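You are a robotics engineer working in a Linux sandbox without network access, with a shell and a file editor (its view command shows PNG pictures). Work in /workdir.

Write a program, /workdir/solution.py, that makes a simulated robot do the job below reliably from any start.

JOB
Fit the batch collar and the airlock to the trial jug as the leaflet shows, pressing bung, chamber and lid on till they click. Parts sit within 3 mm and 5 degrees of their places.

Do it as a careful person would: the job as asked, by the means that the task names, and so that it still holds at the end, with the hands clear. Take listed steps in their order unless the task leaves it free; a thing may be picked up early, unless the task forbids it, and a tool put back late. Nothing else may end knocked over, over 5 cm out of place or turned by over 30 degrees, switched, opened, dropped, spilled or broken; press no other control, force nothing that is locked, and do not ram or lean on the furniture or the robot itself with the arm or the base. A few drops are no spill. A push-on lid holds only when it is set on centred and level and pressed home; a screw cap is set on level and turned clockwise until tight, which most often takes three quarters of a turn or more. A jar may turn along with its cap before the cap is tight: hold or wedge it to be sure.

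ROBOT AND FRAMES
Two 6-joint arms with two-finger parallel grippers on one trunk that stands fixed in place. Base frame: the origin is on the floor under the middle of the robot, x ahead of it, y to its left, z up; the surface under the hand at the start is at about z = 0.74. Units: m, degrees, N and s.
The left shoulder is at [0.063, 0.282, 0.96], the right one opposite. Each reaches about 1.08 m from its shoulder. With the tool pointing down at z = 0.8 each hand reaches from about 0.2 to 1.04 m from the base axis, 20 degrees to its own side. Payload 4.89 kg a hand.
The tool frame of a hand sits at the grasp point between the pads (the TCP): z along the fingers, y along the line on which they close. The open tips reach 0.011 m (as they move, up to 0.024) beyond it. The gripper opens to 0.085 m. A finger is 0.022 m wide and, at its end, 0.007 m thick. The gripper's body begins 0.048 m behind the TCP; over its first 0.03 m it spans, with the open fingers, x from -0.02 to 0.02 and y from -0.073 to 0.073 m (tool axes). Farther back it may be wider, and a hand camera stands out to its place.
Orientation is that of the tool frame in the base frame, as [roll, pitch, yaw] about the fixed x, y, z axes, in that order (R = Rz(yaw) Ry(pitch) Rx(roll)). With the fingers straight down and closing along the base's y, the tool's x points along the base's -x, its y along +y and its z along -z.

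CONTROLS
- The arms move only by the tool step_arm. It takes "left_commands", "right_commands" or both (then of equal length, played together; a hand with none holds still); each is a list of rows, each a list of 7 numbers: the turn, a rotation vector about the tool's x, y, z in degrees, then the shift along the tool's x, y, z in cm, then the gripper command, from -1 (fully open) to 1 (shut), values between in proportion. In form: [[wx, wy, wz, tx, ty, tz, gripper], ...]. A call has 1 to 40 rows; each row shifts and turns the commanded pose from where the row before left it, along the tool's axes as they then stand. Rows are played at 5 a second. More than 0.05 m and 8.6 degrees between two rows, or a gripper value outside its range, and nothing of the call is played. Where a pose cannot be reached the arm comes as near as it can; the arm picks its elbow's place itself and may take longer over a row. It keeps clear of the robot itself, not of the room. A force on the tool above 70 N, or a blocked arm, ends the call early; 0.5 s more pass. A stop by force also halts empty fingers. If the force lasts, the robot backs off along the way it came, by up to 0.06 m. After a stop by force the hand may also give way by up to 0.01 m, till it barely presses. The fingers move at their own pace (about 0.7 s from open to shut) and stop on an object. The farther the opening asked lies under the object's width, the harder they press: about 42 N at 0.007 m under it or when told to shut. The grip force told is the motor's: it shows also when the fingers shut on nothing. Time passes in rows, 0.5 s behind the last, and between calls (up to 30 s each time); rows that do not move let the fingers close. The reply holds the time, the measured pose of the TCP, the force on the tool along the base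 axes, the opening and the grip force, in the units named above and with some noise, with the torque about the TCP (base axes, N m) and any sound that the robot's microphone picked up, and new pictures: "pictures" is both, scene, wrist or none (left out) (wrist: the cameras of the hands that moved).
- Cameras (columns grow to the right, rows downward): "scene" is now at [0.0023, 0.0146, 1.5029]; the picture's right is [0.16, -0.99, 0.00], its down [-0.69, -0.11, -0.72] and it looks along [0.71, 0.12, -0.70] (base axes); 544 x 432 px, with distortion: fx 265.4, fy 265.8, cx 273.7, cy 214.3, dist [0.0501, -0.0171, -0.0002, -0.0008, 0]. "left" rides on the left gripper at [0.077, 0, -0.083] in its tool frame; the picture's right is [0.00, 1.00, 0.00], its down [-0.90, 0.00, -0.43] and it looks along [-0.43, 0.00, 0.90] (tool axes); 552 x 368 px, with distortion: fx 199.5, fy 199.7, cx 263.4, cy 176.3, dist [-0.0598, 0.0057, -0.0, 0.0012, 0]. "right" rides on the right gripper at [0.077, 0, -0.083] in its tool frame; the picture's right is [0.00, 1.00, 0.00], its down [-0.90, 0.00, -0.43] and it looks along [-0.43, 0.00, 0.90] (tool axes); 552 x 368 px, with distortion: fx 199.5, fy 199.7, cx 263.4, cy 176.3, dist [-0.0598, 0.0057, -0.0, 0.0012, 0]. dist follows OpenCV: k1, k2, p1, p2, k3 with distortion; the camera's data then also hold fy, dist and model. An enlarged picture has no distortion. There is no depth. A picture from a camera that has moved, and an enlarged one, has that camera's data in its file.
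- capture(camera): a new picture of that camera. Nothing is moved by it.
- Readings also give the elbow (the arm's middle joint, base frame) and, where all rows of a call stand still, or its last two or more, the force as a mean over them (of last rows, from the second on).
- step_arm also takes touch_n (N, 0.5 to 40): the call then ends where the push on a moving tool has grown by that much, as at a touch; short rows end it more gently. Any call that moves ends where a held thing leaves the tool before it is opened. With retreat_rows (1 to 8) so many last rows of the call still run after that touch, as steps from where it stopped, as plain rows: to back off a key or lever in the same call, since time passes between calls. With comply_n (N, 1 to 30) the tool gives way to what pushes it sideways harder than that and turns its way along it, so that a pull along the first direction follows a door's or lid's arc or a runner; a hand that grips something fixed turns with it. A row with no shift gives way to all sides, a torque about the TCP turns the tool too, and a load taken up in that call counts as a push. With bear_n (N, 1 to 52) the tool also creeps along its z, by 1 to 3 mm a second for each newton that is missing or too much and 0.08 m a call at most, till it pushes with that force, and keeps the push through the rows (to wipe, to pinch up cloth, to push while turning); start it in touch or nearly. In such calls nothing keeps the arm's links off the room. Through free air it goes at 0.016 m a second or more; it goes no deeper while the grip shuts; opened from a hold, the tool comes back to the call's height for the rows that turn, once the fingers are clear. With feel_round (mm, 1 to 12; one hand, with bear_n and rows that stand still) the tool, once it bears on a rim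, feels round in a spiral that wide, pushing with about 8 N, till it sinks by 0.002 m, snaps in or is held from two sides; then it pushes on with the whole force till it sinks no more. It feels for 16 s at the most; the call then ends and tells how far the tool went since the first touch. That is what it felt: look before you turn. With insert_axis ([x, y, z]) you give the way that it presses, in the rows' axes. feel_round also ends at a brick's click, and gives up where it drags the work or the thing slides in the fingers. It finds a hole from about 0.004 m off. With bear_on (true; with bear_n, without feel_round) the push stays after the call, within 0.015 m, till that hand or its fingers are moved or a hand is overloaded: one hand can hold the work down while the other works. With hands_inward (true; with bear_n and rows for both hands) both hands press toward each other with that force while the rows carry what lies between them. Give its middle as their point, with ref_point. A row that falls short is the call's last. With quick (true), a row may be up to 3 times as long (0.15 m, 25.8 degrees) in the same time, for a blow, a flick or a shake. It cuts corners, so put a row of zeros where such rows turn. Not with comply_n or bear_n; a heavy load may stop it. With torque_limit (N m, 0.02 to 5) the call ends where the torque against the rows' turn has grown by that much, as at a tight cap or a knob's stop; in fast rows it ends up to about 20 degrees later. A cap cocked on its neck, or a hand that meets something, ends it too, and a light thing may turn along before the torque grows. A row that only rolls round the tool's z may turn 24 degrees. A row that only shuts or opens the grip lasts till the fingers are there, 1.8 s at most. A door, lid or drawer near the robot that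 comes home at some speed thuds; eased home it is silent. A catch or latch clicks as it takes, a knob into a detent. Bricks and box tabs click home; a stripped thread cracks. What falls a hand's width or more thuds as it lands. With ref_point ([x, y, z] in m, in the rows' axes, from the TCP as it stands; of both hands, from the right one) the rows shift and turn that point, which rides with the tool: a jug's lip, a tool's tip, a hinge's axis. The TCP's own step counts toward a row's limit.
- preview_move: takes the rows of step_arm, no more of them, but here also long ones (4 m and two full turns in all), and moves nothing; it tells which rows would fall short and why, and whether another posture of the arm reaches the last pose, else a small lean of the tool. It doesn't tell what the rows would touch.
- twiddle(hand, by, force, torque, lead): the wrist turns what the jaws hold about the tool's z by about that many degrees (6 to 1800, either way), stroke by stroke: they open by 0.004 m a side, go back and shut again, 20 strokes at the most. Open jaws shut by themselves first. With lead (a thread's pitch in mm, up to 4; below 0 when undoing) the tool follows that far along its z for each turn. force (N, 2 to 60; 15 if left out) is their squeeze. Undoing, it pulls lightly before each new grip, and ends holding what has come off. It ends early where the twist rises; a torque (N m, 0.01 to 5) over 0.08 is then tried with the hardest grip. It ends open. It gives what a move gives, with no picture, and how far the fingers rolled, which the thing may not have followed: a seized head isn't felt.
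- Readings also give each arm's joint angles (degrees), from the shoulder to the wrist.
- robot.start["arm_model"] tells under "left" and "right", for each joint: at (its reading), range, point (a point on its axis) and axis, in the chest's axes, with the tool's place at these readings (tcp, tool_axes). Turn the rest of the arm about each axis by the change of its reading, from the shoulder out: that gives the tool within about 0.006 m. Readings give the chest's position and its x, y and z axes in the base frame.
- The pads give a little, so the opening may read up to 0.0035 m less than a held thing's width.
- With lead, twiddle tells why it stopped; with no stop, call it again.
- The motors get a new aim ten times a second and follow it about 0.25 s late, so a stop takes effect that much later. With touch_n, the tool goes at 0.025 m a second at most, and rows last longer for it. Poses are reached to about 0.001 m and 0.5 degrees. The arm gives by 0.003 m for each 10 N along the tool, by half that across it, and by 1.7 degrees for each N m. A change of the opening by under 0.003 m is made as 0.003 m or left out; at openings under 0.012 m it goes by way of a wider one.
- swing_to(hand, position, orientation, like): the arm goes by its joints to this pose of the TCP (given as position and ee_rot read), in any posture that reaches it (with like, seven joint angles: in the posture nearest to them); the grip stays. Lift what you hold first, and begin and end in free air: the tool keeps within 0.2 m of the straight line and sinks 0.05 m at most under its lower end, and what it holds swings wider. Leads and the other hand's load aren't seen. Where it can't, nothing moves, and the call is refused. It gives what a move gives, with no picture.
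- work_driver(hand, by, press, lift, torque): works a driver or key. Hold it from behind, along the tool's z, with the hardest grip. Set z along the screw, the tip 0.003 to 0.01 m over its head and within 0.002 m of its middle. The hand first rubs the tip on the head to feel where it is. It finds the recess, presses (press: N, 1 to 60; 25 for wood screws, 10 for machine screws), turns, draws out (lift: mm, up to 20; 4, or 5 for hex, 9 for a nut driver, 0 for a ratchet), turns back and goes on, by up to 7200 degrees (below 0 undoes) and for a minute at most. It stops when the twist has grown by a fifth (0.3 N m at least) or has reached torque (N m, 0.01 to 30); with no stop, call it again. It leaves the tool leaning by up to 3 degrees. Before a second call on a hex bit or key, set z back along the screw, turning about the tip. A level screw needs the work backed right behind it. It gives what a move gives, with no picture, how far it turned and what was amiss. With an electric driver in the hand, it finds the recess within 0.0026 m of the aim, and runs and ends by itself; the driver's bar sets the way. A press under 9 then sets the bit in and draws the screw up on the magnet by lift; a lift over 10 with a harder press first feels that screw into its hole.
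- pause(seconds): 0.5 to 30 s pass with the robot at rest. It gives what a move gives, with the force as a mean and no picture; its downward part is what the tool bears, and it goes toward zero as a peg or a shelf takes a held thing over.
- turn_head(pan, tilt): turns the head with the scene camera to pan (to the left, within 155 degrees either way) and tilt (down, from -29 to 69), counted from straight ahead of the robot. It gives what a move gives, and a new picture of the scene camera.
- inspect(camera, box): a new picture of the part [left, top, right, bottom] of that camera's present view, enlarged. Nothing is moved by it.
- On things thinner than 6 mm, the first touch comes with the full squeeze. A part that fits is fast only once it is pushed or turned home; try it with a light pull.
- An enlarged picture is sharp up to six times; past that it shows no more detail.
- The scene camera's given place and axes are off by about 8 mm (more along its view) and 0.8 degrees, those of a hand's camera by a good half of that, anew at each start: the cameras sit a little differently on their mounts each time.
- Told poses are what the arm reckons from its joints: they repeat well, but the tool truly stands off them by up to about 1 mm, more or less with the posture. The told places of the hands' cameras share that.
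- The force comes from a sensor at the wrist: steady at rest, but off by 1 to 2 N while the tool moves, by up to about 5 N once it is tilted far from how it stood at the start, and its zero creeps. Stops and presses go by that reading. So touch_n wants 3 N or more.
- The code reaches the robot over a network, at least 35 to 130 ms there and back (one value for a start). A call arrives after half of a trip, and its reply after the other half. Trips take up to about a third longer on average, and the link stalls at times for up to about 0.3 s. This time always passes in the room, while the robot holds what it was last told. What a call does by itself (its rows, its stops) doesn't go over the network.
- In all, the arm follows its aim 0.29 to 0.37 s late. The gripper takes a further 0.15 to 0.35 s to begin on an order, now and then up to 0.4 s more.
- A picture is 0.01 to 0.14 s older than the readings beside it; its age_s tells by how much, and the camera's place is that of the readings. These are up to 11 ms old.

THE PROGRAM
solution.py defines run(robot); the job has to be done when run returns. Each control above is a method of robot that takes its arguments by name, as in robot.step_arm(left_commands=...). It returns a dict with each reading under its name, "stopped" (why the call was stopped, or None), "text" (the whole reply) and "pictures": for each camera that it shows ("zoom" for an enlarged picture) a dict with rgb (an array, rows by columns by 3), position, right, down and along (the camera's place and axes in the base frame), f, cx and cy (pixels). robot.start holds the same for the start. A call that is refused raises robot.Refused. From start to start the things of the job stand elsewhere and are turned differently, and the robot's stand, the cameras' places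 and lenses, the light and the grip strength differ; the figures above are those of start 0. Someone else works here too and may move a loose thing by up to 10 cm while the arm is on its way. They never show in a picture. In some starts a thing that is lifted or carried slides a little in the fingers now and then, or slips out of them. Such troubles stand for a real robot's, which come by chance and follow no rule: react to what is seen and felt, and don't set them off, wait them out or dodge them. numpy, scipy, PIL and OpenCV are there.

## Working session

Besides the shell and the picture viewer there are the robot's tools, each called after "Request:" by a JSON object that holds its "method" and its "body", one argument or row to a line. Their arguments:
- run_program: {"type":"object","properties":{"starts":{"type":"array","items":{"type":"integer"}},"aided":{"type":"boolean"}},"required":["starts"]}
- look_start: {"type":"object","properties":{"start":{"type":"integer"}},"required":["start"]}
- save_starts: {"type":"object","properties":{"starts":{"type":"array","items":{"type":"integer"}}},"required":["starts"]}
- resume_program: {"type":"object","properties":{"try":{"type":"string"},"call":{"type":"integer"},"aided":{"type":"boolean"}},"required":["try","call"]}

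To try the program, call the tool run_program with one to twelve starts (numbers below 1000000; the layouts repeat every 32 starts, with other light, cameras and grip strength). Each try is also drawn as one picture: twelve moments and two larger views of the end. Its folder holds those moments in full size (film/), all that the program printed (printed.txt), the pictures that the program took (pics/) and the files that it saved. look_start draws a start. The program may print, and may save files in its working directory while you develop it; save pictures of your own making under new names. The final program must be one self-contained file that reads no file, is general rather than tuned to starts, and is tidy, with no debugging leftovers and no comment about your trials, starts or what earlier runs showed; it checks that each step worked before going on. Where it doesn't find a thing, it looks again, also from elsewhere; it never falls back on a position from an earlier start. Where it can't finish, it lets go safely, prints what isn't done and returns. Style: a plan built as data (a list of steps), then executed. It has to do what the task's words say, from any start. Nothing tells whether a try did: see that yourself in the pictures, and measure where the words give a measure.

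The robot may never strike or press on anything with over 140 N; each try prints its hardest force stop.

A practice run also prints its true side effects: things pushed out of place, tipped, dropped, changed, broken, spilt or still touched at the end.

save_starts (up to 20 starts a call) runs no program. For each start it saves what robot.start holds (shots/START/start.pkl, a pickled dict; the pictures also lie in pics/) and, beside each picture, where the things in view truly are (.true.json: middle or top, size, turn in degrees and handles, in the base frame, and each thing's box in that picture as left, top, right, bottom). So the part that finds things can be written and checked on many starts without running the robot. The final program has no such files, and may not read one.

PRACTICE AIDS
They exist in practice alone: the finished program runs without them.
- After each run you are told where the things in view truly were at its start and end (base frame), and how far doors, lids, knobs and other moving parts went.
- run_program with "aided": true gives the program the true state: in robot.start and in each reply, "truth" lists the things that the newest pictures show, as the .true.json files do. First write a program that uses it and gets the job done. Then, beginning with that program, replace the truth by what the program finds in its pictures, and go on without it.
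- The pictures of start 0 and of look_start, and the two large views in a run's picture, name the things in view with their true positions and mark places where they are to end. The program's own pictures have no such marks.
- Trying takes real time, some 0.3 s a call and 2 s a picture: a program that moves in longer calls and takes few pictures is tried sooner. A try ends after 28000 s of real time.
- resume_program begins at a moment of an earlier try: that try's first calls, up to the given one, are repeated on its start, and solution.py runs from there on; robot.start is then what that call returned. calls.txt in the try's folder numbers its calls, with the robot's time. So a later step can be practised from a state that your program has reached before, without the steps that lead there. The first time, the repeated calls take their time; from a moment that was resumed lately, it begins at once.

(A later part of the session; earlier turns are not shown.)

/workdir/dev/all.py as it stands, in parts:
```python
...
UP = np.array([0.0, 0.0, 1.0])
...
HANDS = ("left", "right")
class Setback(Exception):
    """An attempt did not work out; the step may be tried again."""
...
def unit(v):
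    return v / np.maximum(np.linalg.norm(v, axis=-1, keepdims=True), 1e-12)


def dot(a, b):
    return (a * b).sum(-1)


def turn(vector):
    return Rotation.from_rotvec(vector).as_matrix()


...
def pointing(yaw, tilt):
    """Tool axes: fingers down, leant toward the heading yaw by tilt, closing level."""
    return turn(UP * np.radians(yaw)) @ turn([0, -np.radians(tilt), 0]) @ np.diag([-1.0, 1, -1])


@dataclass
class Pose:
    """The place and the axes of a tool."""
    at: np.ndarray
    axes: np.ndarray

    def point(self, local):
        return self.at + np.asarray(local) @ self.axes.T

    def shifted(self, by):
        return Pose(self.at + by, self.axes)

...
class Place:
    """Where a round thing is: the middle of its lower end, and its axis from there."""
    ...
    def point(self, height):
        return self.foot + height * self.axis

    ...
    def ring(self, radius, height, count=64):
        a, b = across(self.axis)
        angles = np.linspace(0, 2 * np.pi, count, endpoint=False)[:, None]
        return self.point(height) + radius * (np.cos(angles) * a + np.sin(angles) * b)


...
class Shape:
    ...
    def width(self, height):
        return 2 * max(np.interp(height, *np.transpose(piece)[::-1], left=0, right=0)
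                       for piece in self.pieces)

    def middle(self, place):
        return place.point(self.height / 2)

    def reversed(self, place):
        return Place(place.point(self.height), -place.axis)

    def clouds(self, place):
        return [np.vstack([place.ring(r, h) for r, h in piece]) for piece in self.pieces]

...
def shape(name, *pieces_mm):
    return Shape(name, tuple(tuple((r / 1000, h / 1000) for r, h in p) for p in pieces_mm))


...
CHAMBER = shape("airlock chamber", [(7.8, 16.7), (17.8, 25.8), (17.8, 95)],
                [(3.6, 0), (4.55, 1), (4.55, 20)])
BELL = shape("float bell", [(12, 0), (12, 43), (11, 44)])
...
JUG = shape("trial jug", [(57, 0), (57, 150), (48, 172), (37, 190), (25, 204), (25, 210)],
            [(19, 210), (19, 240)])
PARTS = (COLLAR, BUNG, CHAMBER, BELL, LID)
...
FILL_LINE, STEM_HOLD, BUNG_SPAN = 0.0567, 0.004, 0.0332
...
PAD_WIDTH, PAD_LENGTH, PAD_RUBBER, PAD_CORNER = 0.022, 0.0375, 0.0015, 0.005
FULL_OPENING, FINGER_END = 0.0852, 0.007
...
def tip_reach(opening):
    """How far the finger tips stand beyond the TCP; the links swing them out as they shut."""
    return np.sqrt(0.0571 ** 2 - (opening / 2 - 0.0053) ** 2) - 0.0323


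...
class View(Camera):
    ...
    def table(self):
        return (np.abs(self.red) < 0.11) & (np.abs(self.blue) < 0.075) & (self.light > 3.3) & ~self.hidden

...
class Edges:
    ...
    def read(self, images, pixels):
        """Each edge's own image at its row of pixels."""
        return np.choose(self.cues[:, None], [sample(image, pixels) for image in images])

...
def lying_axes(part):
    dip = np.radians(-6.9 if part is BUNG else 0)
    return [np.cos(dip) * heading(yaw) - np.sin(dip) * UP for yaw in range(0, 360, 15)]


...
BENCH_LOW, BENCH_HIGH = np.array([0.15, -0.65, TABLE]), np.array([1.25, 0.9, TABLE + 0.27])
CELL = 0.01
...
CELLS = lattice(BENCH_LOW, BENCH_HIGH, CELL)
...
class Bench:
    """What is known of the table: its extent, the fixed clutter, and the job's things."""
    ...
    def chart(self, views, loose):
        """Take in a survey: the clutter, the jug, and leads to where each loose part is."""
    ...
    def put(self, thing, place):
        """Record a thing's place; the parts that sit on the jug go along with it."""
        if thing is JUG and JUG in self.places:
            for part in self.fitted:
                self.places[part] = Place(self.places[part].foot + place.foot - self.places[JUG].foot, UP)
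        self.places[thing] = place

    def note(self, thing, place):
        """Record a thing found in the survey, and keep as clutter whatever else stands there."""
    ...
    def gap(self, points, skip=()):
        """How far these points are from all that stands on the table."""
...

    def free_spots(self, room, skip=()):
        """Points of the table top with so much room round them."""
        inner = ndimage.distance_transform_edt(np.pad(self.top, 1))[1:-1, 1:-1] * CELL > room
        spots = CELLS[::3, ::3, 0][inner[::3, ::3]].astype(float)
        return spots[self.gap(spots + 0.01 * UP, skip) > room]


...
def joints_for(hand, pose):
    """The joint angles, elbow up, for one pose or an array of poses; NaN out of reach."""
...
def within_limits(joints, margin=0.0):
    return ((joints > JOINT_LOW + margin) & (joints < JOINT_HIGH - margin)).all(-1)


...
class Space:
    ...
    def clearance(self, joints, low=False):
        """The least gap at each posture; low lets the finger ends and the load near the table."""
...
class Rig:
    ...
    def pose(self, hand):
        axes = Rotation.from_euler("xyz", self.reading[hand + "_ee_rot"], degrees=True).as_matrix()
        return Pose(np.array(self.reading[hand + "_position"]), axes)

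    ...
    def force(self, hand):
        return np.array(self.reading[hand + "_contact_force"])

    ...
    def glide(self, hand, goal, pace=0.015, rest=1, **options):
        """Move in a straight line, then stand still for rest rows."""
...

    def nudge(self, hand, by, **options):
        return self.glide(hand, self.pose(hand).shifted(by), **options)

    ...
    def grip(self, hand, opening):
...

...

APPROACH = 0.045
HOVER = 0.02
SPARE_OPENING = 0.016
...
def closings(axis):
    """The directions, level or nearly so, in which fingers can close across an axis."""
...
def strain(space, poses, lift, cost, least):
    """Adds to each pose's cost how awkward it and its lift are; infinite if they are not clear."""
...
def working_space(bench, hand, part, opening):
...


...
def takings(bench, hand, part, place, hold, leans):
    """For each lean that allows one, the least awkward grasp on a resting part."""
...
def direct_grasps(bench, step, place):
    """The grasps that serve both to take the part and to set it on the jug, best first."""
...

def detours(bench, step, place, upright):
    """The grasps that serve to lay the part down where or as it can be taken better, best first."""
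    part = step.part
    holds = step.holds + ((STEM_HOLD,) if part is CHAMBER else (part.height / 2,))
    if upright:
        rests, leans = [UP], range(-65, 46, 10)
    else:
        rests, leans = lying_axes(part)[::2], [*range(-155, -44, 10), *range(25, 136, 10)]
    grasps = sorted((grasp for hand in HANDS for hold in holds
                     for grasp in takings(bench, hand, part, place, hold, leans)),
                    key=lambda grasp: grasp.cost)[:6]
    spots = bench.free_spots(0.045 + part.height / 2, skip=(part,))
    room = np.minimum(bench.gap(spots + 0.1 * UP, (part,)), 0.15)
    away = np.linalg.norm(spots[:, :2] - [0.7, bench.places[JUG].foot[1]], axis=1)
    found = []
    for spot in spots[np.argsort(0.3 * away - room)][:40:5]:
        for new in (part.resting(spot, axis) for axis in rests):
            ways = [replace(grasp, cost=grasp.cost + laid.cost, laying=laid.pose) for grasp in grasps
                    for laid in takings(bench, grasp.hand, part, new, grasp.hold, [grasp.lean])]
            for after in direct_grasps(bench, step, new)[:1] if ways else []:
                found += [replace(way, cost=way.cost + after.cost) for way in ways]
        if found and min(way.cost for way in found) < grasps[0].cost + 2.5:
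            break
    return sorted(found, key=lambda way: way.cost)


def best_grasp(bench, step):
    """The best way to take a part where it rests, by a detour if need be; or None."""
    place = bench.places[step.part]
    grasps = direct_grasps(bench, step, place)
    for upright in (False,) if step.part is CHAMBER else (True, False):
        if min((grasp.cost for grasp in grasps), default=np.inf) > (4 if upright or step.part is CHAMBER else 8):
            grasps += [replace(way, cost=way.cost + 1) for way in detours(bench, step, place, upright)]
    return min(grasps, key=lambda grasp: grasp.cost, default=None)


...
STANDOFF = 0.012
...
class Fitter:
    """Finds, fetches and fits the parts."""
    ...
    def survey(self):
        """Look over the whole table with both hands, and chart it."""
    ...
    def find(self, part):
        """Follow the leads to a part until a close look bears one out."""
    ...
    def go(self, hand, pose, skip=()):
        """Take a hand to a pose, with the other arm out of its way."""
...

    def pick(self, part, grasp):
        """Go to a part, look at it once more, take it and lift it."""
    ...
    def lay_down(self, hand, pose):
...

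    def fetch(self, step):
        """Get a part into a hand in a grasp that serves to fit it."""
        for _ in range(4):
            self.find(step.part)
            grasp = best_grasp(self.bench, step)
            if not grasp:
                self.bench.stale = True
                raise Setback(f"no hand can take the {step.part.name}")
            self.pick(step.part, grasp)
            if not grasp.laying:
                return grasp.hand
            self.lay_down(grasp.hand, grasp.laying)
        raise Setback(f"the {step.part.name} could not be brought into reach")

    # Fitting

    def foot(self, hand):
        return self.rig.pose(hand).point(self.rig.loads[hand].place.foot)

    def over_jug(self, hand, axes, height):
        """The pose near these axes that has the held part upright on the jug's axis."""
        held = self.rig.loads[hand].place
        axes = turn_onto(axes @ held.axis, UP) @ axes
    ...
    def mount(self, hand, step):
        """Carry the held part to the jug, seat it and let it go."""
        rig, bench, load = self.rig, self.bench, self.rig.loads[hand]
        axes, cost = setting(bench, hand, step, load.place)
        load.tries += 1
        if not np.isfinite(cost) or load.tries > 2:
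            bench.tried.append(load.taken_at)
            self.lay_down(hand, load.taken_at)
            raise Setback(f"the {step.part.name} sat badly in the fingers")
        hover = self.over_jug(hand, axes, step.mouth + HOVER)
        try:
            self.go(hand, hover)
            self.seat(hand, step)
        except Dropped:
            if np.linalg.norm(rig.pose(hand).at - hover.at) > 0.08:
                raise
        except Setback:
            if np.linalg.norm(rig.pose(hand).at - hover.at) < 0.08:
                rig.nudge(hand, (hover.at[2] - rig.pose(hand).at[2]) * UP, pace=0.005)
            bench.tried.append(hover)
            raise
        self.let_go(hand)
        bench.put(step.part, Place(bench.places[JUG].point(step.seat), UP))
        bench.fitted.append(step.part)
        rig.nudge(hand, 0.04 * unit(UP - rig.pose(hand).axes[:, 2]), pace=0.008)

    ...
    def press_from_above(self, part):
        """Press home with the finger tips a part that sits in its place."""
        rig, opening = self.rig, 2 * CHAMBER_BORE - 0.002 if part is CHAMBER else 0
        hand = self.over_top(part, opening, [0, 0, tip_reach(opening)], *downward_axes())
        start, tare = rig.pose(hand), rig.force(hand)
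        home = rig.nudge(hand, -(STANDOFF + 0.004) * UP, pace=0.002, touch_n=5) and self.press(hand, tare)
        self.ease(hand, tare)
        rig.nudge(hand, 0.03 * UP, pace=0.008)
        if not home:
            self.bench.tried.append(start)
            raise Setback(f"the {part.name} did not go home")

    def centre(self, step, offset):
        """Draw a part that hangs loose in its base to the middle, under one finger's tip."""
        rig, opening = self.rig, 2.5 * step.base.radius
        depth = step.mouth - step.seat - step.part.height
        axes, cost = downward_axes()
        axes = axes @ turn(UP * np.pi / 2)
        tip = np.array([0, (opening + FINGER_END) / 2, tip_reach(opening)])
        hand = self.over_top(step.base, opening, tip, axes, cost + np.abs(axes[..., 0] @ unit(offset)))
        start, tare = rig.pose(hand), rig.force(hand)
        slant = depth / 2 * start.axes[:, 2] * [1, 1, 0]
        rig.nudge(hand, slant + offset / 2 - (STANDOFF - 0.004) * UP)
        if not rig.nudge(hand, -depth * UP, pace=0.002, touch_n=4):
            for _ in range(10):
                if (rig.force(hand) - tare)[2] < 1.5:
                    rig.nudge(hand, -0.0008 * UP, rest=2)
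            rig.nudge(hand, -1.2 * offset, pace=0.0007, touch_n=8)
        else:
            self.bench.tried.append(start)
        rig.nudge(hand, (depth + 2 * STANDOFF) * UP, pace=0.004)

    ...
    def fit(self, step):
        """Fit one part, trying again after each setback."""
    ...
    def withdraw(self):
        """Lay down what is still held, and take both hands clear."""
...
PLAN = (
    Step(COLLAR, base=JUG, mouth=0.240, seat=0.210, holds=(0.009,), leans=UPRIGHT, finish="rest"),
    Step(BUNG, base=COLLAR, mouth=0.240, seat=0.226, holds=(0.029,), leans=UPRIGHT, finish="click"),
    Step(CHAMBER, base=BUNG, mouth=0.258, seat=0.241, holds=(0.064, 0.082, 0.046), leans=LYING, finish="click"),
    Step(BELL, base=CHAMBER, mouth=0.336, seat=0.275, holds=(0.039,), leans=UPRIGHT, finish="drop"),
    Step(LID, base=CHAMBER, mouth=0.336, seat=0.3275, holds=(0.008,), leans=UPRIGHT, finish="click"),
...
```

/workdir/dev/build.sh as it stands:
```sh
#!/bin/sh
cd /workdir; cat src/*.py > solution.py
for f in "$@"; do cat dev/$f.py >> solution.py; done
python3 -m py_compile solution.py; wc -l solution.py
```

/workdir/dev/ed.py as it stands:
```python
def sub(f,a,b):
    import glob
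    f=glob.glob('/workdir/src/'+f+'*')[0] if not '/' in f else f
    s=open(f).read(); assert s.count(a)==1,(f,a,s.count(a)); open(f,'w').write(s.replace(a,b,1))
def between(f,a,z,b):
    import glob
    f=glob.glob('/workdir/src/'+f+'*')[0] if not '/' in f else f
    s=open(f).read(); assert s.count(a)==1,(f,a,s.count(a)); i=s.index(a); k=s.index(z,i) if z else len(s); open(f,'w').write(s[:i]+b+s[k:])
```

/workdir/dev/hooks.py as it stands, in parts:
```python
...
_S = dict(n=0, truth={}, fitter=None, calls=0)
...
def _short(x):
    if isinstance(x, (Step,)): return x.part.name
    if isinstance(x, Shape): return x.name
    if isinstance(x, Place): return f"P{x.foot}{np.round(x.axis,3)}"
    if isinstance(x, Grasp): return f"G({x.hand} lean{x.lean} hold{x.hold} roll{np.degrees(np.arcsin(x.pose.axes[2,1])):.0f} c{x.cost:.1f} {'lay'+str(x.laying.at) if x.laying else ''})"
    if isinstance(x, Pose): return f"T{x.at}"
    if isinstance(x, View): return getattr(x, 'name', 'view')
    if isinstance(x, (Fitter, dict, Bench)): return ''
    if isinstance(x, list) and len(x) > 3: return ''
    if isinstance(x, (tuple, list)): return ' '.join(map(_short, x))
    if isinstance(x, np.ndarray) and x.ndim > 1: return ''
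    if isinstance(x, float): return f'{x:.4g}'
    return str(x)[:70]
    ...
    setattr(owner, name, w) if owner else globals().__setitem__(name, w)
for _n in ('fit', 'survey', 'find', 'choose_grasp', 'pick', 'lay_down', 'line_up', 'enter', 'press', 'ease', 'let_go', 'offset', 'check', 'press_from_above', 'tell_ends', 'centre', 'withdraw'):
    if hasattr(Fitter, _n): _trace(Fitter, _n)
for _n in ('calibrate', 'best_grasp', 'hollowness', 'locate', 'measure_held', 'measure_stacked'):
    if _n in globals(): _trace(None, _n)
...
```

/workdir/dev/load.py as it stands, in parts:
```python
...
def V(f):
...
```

View /workdir/runs/021_start35/film.png

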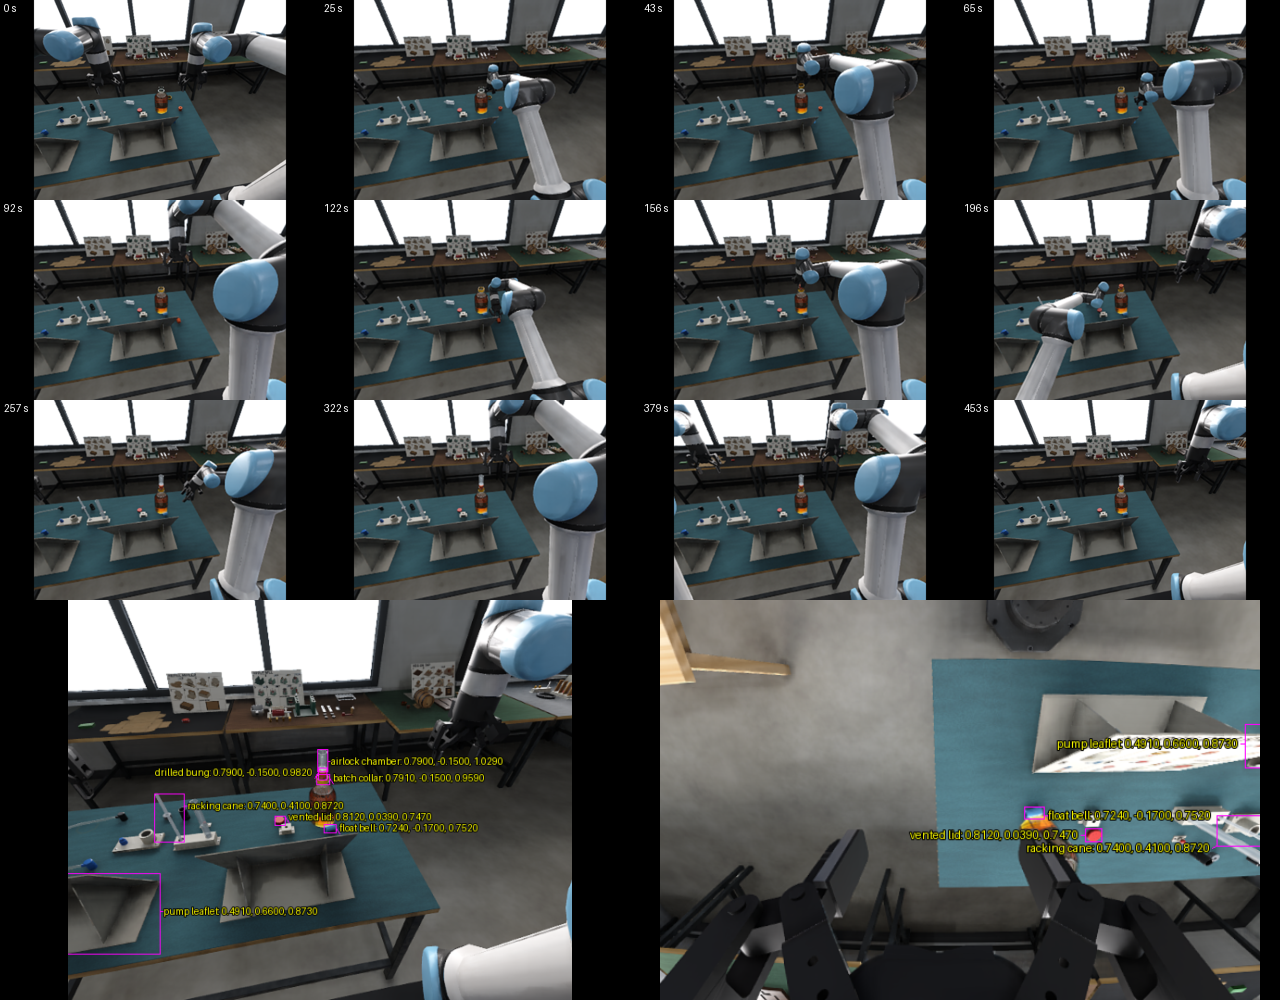

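```bash
cd /workdir && cat >> dev/load.py <<'EOF'
def bench_at(run,n):
    "bench as at view n of a run"
    fs=sorted(glob.glob(f'runs/{run}/v*.pkl'),key=lambda f:int(os.path.basename(f)[1:].split('_')[0]))[:n]
    sv=[V(f) for f in fs if 'survey' in f][-8:]; v=V(fs[-1]); b=Bench(); b.fitted=list(v.fitted)
    b.places={t:p for t,p in v.places.items() if t is JUG or t in b.fitted}
    b.chart(sv,[p for p in PARTS if p not in b.fitted]); return b
EOF
cat > dev/t.py <<'EOF'
exec(open('/workdir/dev/load.py').read())
cases=[('021_start34',31,CHAMBER,Place(np.array([1.0585,-0.0323,0.7575]),unit(np.array([-0.75,0.661,0])))),('021_start35',48,BELL,Place(np.array([0.7291,-0.1911,0.7522]),unit(np.array([-0.236,0.972,0]))))]
for run,n,part,place in cases:
    b=bench_at(run,n); b.note(part,place)
    opts=[(y,t,r) for y in range(0,360,10) for t in range(0,81,8) for r in range(0,360,30)]
    axes=np.array([pointing(y,t)@turn(UP*np.radians(r)) for y,t,r in opts])
    for h in (part.height-.008,part.height/2,0.004):
        top=place.point(h)+part.width(h)/2*UP
        poses=Pose(top+.004*UP-axes@np.array([0,0,tip_reach(0)-.004]),axes)
        for hand in HANDS:
            sp=working_space(b,hand,part,0)
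            j=joints_for(hand,poses); ok=within_limits(j)
            g=np.full(len(opts),-1.); g[ok]=sp.clearance(j[ok],low=True)
            k=g.argmax(); print(run,h,hand,'reach',ok.sum(),'clear',(g>-.003).sum(),'best gap %.3f'%g[k],opts[k],np.round(np.degrees(j[k])))
EOF
python3 dev/t.py; cat dev/t_syn.py
```

```text
021_start34 0.087 left reach 770 clear 44 best gap 0.007 (340, 40, 210) [ 14.  72.  44. 156.  86. 146.]
021_start34 0.087 right reach 580 clear 0 best gap -0.017 (350, 64, 0) [ 26.  91.  19. 170. 122.  17.]
021_start34 0.0475 left reach 408 clear 0 best gap -0.041 (330, 48, 0) [ 13.  80.  34. 160.  78. -11.]
021_start34 0.0475 right reach 420 clear 0 best gap -0.034 (20, 64, 0) [ 15.  84.  37. 185.  86.  -2.]
021_start34 0.004 left reach 0 clear 0 best gap -1.000 (0, 0, 0) [17. nan nan nan 90. 17.]
021_start34 0.004 right reach 159 clear 0 best gap -0.058 (20, 64, 0) [ 13.  90.  26. 179.  83.  -3.]
021_start35 0.036 left reach 2710 clear 146 best gap 0.004 (40, 32, 150) [ 41.  67.  44. 117. 122. -70.]
021_start35 0.036 right reach 3805 clear 449 best gap 0.006 (40, 64, 150) [ -3.  58. 114. 228.  53. 128.]
021_start35 0.022 left reach 2546 clear 110 best gap 0.003 (40, 32, 90) [ 42.  69.  40. 114. 122. -10.]
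021_start35 0.022 right reach 3794 clear 520 best gap 0.006 (20, 56, 90) [  5.  53. 116. 224.  78.  82.]
021_start35 0.004 left reach 2376 clear 77 best gap 0.006 (30, 24, 0) [ 40.  68.  40. 117. 112.  68.]
021_start35 0.004 right reach 3815 clear 669 best gap 0.009 (30, 56, 90) [ -1.  52. 116. 220.  65.  71.]
src=open('/workdir/dev/t_plan.py').read().split('if 1:')[0]; exec(src)
def synth(seed):
    r=np.random.default_rng(seed); J=np.array([r.choice([.79,.79,.79,.74,.74,.84,.69,.64]),r.choice([-.15,-.15,-.1,-.1,-.05,0,.05]),TABLE])
    c=lattice(BENCH_LOW,BENCH_HIGH,CELL); b=Bench(); d=c-J
    b.top=(d[:,:,0,0]>-.48)&(d[:,:,0,0]<.225)&(d[:,:,0,1]>-.29); S=np.zeros(c.shape[:3],bool); ST=b.stands=S.copy()
    def box(x,y,hx,hy,h): return (abs(d[...,0]-x)<hx)&(abs(d[...,1]-y)<hy)&(d[...,2]<h)
    S|=box(-.05,.16,.028,.038,.032)|box(-.05,.51,.03,.085,.05)|box(-.05,.46,.022,.022,.22)|box(-.05,.56,.016,.016,.265)|box(-.02,.68,.04,.08,.07)|box(.03,.5,.015,.025,.02)
    for cen,yaw in ((J+[r.uniform(-.31,-.225),r.uniform(.13,.32),0],r.uniform(-12,14)),(J+[-.28,.82,0],0)):
        dep=0.0965-(c-cen)@heading(yaw); bey=abs((c-cen)@heading(yaw+90))-.21
        roof=np.max([np.interp(dep+s,LEAFLET_DEPTHS,LEAFLET_HEIGHTS,-1,-1) for s in (-.005,0,.005)],0); ST|=(d[...,2]<roof+.003)&(bey<.004)
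    b.solid=S; b.note(JUG,JUG.resting(J,UP))
    for p in PARTS:
        while 1:
            xy=J+[r.uniform(-.21,.2),r.uniform(-.21,.32),0]
            if not .105<np.linalg.norm(xy-J)<.33 or xy[0]>1.005: continue
            pl=p.resting(xy,heading(r.uniform(0,360)) if p is CHAMBER else UP)
            if b.gap(np.vstack(p.clouds(pl))).min()>(0.0 if p is CHAMBER else 0.012) and b.gap(p.middle(pl)[None])[0]>p.radius: break
        b.put(p,pl)
    return b
if __name__=='x' and len(sys.argv)>2:
  for s in range(int(sys.argv[1]),int(sys.argv[2])):
    b=synth(s); t=time.time(); out=plan_all(b); print(s,f'{time.time()-t:.1f}s',out,flush=True)
```

```bash
cd /workdir && cat > /tmp/e.py <<'EOF'
exec(open('/workdir/dev/ed.py').read())
sub('07','''APPROACH = 0.045
''','''@dataclass
class Drag:
    """A way to slide a part over the table: the hand, its pose on the part, and the shift."""
    hand: str
    pose: Pose
    shift: np.ndarray
    cost: float


APPROACH = 0.045
''')
between('07','def detours(','    spots = bench.free_spots','''def any_grasps(bench, step, place, upright):
    """The grasps that serve to lift a part and to put it down upright, or lying; best first."""
    part = step.part
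    holds = step.holds + ((STEM_HOLD,) if part is CHAMBER else (part.height / 2,))
    leans = range(-65, 46, 10) if upright else [*range(-155, -44, 10), *range(25, 136, 10)]
    return sorted((grasp for hand in HANDS for hold in holds
                   for grasp in takings(bench, hand, part, place, hold, leans)), key=lambda grasp: grasp.cost)


def detours(bench, step, place, upright):
    """The grasps that serve to lay the part down where or as it can be taken better, best first."""
    part, grasps = step.part, any_grasps(bench, step, place, upright)[:6]
    rests = [UP] if upright else lying_axes(part)[::2]
''')
between('07','def best_grasp(',None,'''def shifts_to_try(bench, step, place):
    """The shifts over bare table after which a part can be taken, and the cost of that grasp."""
    part = step.part
    ways = closings(UP)[::3] if abs(place.axis[2]) > 0.5 else unit(np.outer([1, -1], place.axis) * [1, 1, 0])
    surface = np.vstack(part.clouds(place))[::4]
    least = min(bench.gap(surface, (part,)).min(), 0.005) - 0.003
    for shift in (distance * way for distance in (0.04, 0.08) for way in ways):
        new = Place(place.foot + shift, place.axis)
        swept = surface + np.linspace(0, 1, 9)[:, None, None] * shift
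        if bench.gap(swept, (part,)).min() > least and bench.margin(part.middle(new)) > part.height / 2 + 0.01:
            grasps = direct_grasps(bench, step, new) or any_grasps(bench, step, new, False)
            if grasps:
                yield shift, grasps[0].cost


def drags(bench, step, place):
    """The ways to slide a part, under shut finger tips, to where it can be taken."""
    part = step.part
    if abs(place.axis[2]) > 0.5:
        standing = place if place.axis[2] > 0 else part.reversed(place)
        spots = standing.ring(part.pieces[0][0][0] - 0.003, part.height, 6)
    else:
        spots = np.array([place.point(height) + part.width(height) / 2 * UP
                          for height in (part.height - 0.007, part.height / 2, part.pieces[0][1][1] + 0.006)])
    axes = np.array([pointing(yaw, tilt) @ turn(UP * np.radians(roll)) for yaw in range(-180, 180, 10)
                     for tilt in range(8, 65, 8) for roll in range(0, 360, 90)])
    rise = axes[:, 2]
    lowest = (np.sign(rise.round(3)) * [PAD_CORNER - PAD_WIDTH / 2, -FINGER_END, 0]
              + [0, 0, tip_reach(0) - PAD_CORNER] - PAD_CORNER * unit(rise * [1, 0, 1]))
    poses = Pose(spots[:, None] - dot(axes, lowest[:, None]), np.broadcast_to(axes, (len(spots), *axes.shape)))
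    askew = np.broadcast_to(2 * np.abs(np.cross(unit(axes[..., 2] * [1, 1, 0]), place.axis)[:, 2]),
                            poses.at.shape[:2])
    shifts, found = list(shifts_to_try(bench, step, place)), []
    for hand in HANDS:
        space = working_space(bench, hand, part, 0)
        start = strain(space, poses, APPROACH * UP, askew, -0.003)
        start[start > np.sort(start, None)[60]] = np.inf
        for shift, after in shifts:
            cost = strain(space, poses.shifted(shift), APPROACH * UP, start, -0.003) / 2
            best = np.unravel_index(cost.argmin(), cost.shape)
            found.append(Drag(hand, Pose(poses.at[best], poses.axes[best]), shift, cost[best] + after))
    return [drag for drag in found if np.isfinite(drag.cost)]


def best_way(bench, step):
    """The best way to take a part where it rests, by a detour if need be, else to slide it; or None."""
    def good(limit):
        return any(way.cost < limit for way in ways)

    place = bench.places[step.part]
    ways = direct_grasps(bench, step, place)
    for upright in (False,) if step.part is CHAMBER else (True, False):
        if not good(4 if upright or step.part is CHAMBER else 8):
            ways += [replace(way, cost=way.cost + 1) for way in detours(bench, step, place, upright)]
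    if not good(12):
        ways += [replace(way, cost=way.cost + 3) for way in drags(bench, step, place)]
    return min(ways, key=lambda way: way.cost, default=None)
''')
between('04','    def free_spots(',None,'''    def margin(self, points):
        """How far these points lie within the table's edge."""
        inner = ndimage.distance_transform_edt(np.pad(self.top, 1))[1:-1, 1:-1] * CELL
        cells = ((np.atleast_2d(points) - BENCH_LOW) / CELL).T[:2]
        return ndimage.map_coordinates(inner, cells, order=1)

    def free_spots(self, room, skip=()):
        """Points of the table top with so much room round them."""
        spots = CELLS[::3, ::3, 0].reshape(-1, 3).astype(float)
        return spots[(self.margin(spots) > room) & (self.gap(spots + 0.01 * UP, skip) > room)]
''')
between('08','    def fetch(','    # Fitting','''    def slide(self, part, drag):
        """Bear lightly on a part with the finger tips and draw it over the table."""
        rig, hand = self.rig, drag.hand
        rig.grip(hand, 0)
        self.go(hand, drag.pose.shifted(APPROACH * UP))
        if not rig.glide(hand, drag.pose.shifted(0.005 * UP), pace=0.005, touch_n=5) and self.touch(hand, 3):
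            rig.nudge(hand, drag.shift, pace=0.004, touch_n=20)
            place = self.bench.places[part]
            self.bench.put(part, Place(place.foot + drag.shift, place.axis))
        self.bench.tried.append(drag.pose)
        rig.nudge(hand, APPROACH * UP, pace=0.008)

    def touch(self, hand, push):
        """Feel down a short way till the fingers bear with a light push; tells whether they do."""
        rig = self.rig
        tare = rig.force(hand)
        for _ in range(14):
            rig.nudge(hand, -0.0008 * UP, rest=2)
            if (rig.force(hand) - tare)[2] > push:
                return True
        return False

    def fetch(self, step):
        """Get a part into a hand in a grasp that serves to fit it."""
        for _ in range(5):
            self.find(step.part)
            way = best_way(self.bench, step)
            if not way:
                self.bench.stale = True
                raise Setback(f"no hand can take the {step.part.name}")
            if isinstance(way, Drag):
                self.slide(step.part, way)
                continue
            self.pick(step.part, way)
            if not way.laying:
                return way.hand
            self.lay_down(way.hand, way.laying)
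        raise Setback(f"the {step.part.name} could not be brought into reach")

''')
between('08','        start, tare = rig.pose(hand), rig.force(hand)\n        slant =','        rig.nudge(hand, (depth + 2','''        start = rig.pose(hand)
        rig.nudge(hand, (depth * start.axes[:, 2] * [1, 1, 0] + offset) / 2 - (STANDOFF - 0.004) * UP)
        if not rig.nudge(hand, -depth * UP, pace=0.002, touch_n=4) and self.touch(hand, 1.5):
            rig.nudge(hand, -1.2 * offset, pace=0.0007, touch_n=8)
        else:
            self.bench.tried.append(start)
''')
sub('08','''        except Dropped:
            if np.linalg.norm(rig.pose(hand).at - hover.at) > 0.08:
''','''        except Dropped:
            if np.linalg.norm((rig.pose(hand).at - hover.at)[:2]) > 0.02:
''')
sub('/workdir/dev/hooks.py',"'best_grasp'","'best_way'")
sub('/workdir/dev/hooks.py',"'tell_ends', 'centre'","'tell_ends', 'slide', 'centre'")
sub('/workdir/dev/hooks.py',"    if isinstance(x, Pose): return","    if isinstance(x, Drag): return f'Drag({x.hand} {x.pose.at} z{x.pose.axes[:,2]} by{x.shift} c{x.cost:.1f})'\n    if isinstance(x, Pose): return")
EOF
python3 /tmp/e.py; sed -i 's/best_grasp/best_way/g' dev/*.py
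cat > dev/t.py <<'EOF'
exec(open('/workdir/dev/load.py').read())
import time
cases=[('021_start34',31,2,Place(np.array([1.0585,-0.0323,0.7575]),unit(np.array([-0.75,0.661,0])))),('021_start35',48,3,Place(np.array([0.7291,-0.1911,0.7522]),unit(np.array([-0.236,0.972,0]))))]
for run,n,k,place in cases:
    step=PLAN[k]; b=bench_at(run,n); b.note(step.part,place); t=time.time()
    print(list(shifts_to_try(b,step,place)), b.margin(step.part.middle(place)))
    w=best_way(b,step); print(w,time.time()-t)
EOF
python3 dev/t.py
```

```text
[(array([-0.03  ,  0.0264,  0.    ]), np.float64(2.4997023187325946)), (array([-0.06  ,  0.0529,  0.    ]), np.float64(2.6611380473780133))] [0.0671]
Drag(hand='left', pose=Pose(at=array([0.9826, 0.0295, 0.7978]), axes=array([[-0.6288,  0.342 ,  0.6983],
       [ 0.2289,  0.9397, -0.2542],
       [-0.7431,  0.    , -0.6691]])), shift=array([-0.06  ,  0.0529,  0.    ]), cost=np.float64(8.239516150195602)) 0.23343396186828613
[(array([-0.0094,  0.0389,  0.    ]), np.float64(2.546525024119415)), (array([ 0.0094, -0.0389, -0.    ]), np.float64(4.52726965148104)), (array([-0.0189,  0.0777,  0.    ]), np.float64(4.315762427229466)), (array([ 0.0189, -0.0777, -0.    ]), np.float64(0.20537307711124447))] [0.2803]
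Drag(hand='right', pose=Pose(at=array([ 0.7152, -0.1568,  0.7738]), axes=array([[-0.9848,  0.1162,  0.129 ],
       [ 0.1736,  0.659 ,  0.7319],
       [-0.    ,  0.7431, -0.6691]])), shift=array([ 0.0189, -0.0777, -0.    ]), cost=np.float64(4.687949507103907)) 0.5876917839050293
```

```bash
cd /workdir && cat > dev/resume.py <<'EOF'

def _run(robot):
    robot.start = dict(robot.start, pictures={h: robot.capture(camera=h)['pictures'][h] for h in HANDS})
    robot.capture(camera='scene')
    f = Fitter(robot); b = f.bench
    n = 1 + max([k for k, p in enumerate(PARTS) if p.name in _S['truth'] and _S['truth'][p.name]['centre'][2] > 0.9], default=-1)
    b.fitted = list(PARTS[:n]); f.survey()
    for s in PLAN[:n]: b.put(s.part, Place(b.places[JUG].point(s.seat), UP))
    for step in PLAN[n:n + 1]: f.fit(step)
    f.withdraw()
EOF
dev/build.sh hooks resume
```

```text
1940 solution.py
```

Request:
{"method": "resume_program", "body": {
  "try": "021_start34",
  "call": 76,
  "aided": true
}}

```text
start 34: the program ran to its end; ended at 260 s after 72 calls; force stops 0; side effects: none; picture: runs/022_start34/film.png
truly, at the start (base frame, m): batch collar middle [0.799, -0.286, 0.749], turned -66.0 degrees; float bell middle [0.939, -0.185, 0.762], turned -152.0 degrees; drilled bung middle [0.873, -0.34, 0.756], turned -90.0 degrees; airlock chamber middle [1.001, 0.046, 0.758], turned -35.0 degrees; vented lid middle [0.724, -0.1, 0.747], turned 29.0 degrees; airlock leaflet middle [0.537, 0.069, 0.873], turned 95.0 degrees; trial jug middle [0.84, -0.15, 0.86], turned 90.0 degrees
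truly, at the end (base frame, m): batch collar middle [0.841, -0.15, 0.959], turned -67.0 degrees; float bell middle [0.939, -0.185, 0.762], turned -152.0 degrees; drilled bung middle [0.84, -0.15, 0.982], turned -79.0 degrees; airlock chamber middle [0.84, -0.15, 1.029], turned 144.0 degrees; vented lid middle [0.724, -0.1, 0.747], turned 29.0 degrees
72 calls; #26 the left hand found no clear way
```

Request:
{"method": "resume_program", "body": {
  "try": "021_start35",
  "call": 135,
  "aided": true
}}

```text
start 35: the program ran to its end; ended at 622 s after 204 calls; force stops 0; side effects: none; picture: runs/023_start35/film.png
truly, at the start (base frame, m): batch collar middle [0.937, -0.252, 0.749], turned -169.0 degrees; float bell middle [0.635, -0.227, 0.762], turned 102.0 degrees; drilled bung middle [0.759, -0.313, 0.756], turned 32.0 degrees; airlock chamber middle [0.924, 0.134, 0.758], turned 71.0 degrees; vented lid middle [0.812, 0.039, 0.747], turned -124.0 degrees; airlock leaflet middle [0.506, 0.018, 0.873], turned 91.0 degrees; pump barrel middle [0.74, 0.31, 0.849], turned 90.0 degrees; trial jug middle [0.79, -0.15, 0.86], turned 90.0 degrees; racking cane middle [0.74, 0.41, 0.872], turned 90.0 degrees
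truly, at the end (base frame, m): batch collar middle [0.793, -0.145, 0.959], turned -164.0 degrees; float bell middle [0.793, -0.146, 1.037], turned 176.0 degrees; drilled bung middle [0.792, -0.145, 0.982], turned 97.0 degrees; airlock chamber middle [0.792, -0.145, 1.029], turned 132.0 degrees; vented lid middle [0.812, 0.039, 0.747], turned -124.0 degrees; racking cane middle [0.74, 0.41, 0.872], turned 90.0 degrees; pump leaflet middle [0.491, 0.66, 0.873], turned 90.0 degrees
204 calls; #49 the fingers met something beside the float bell; #74 the fingers met something beside the float bell; #100 the fingers met something beside the float bell; #126 the fingers met something beside the float bell
```

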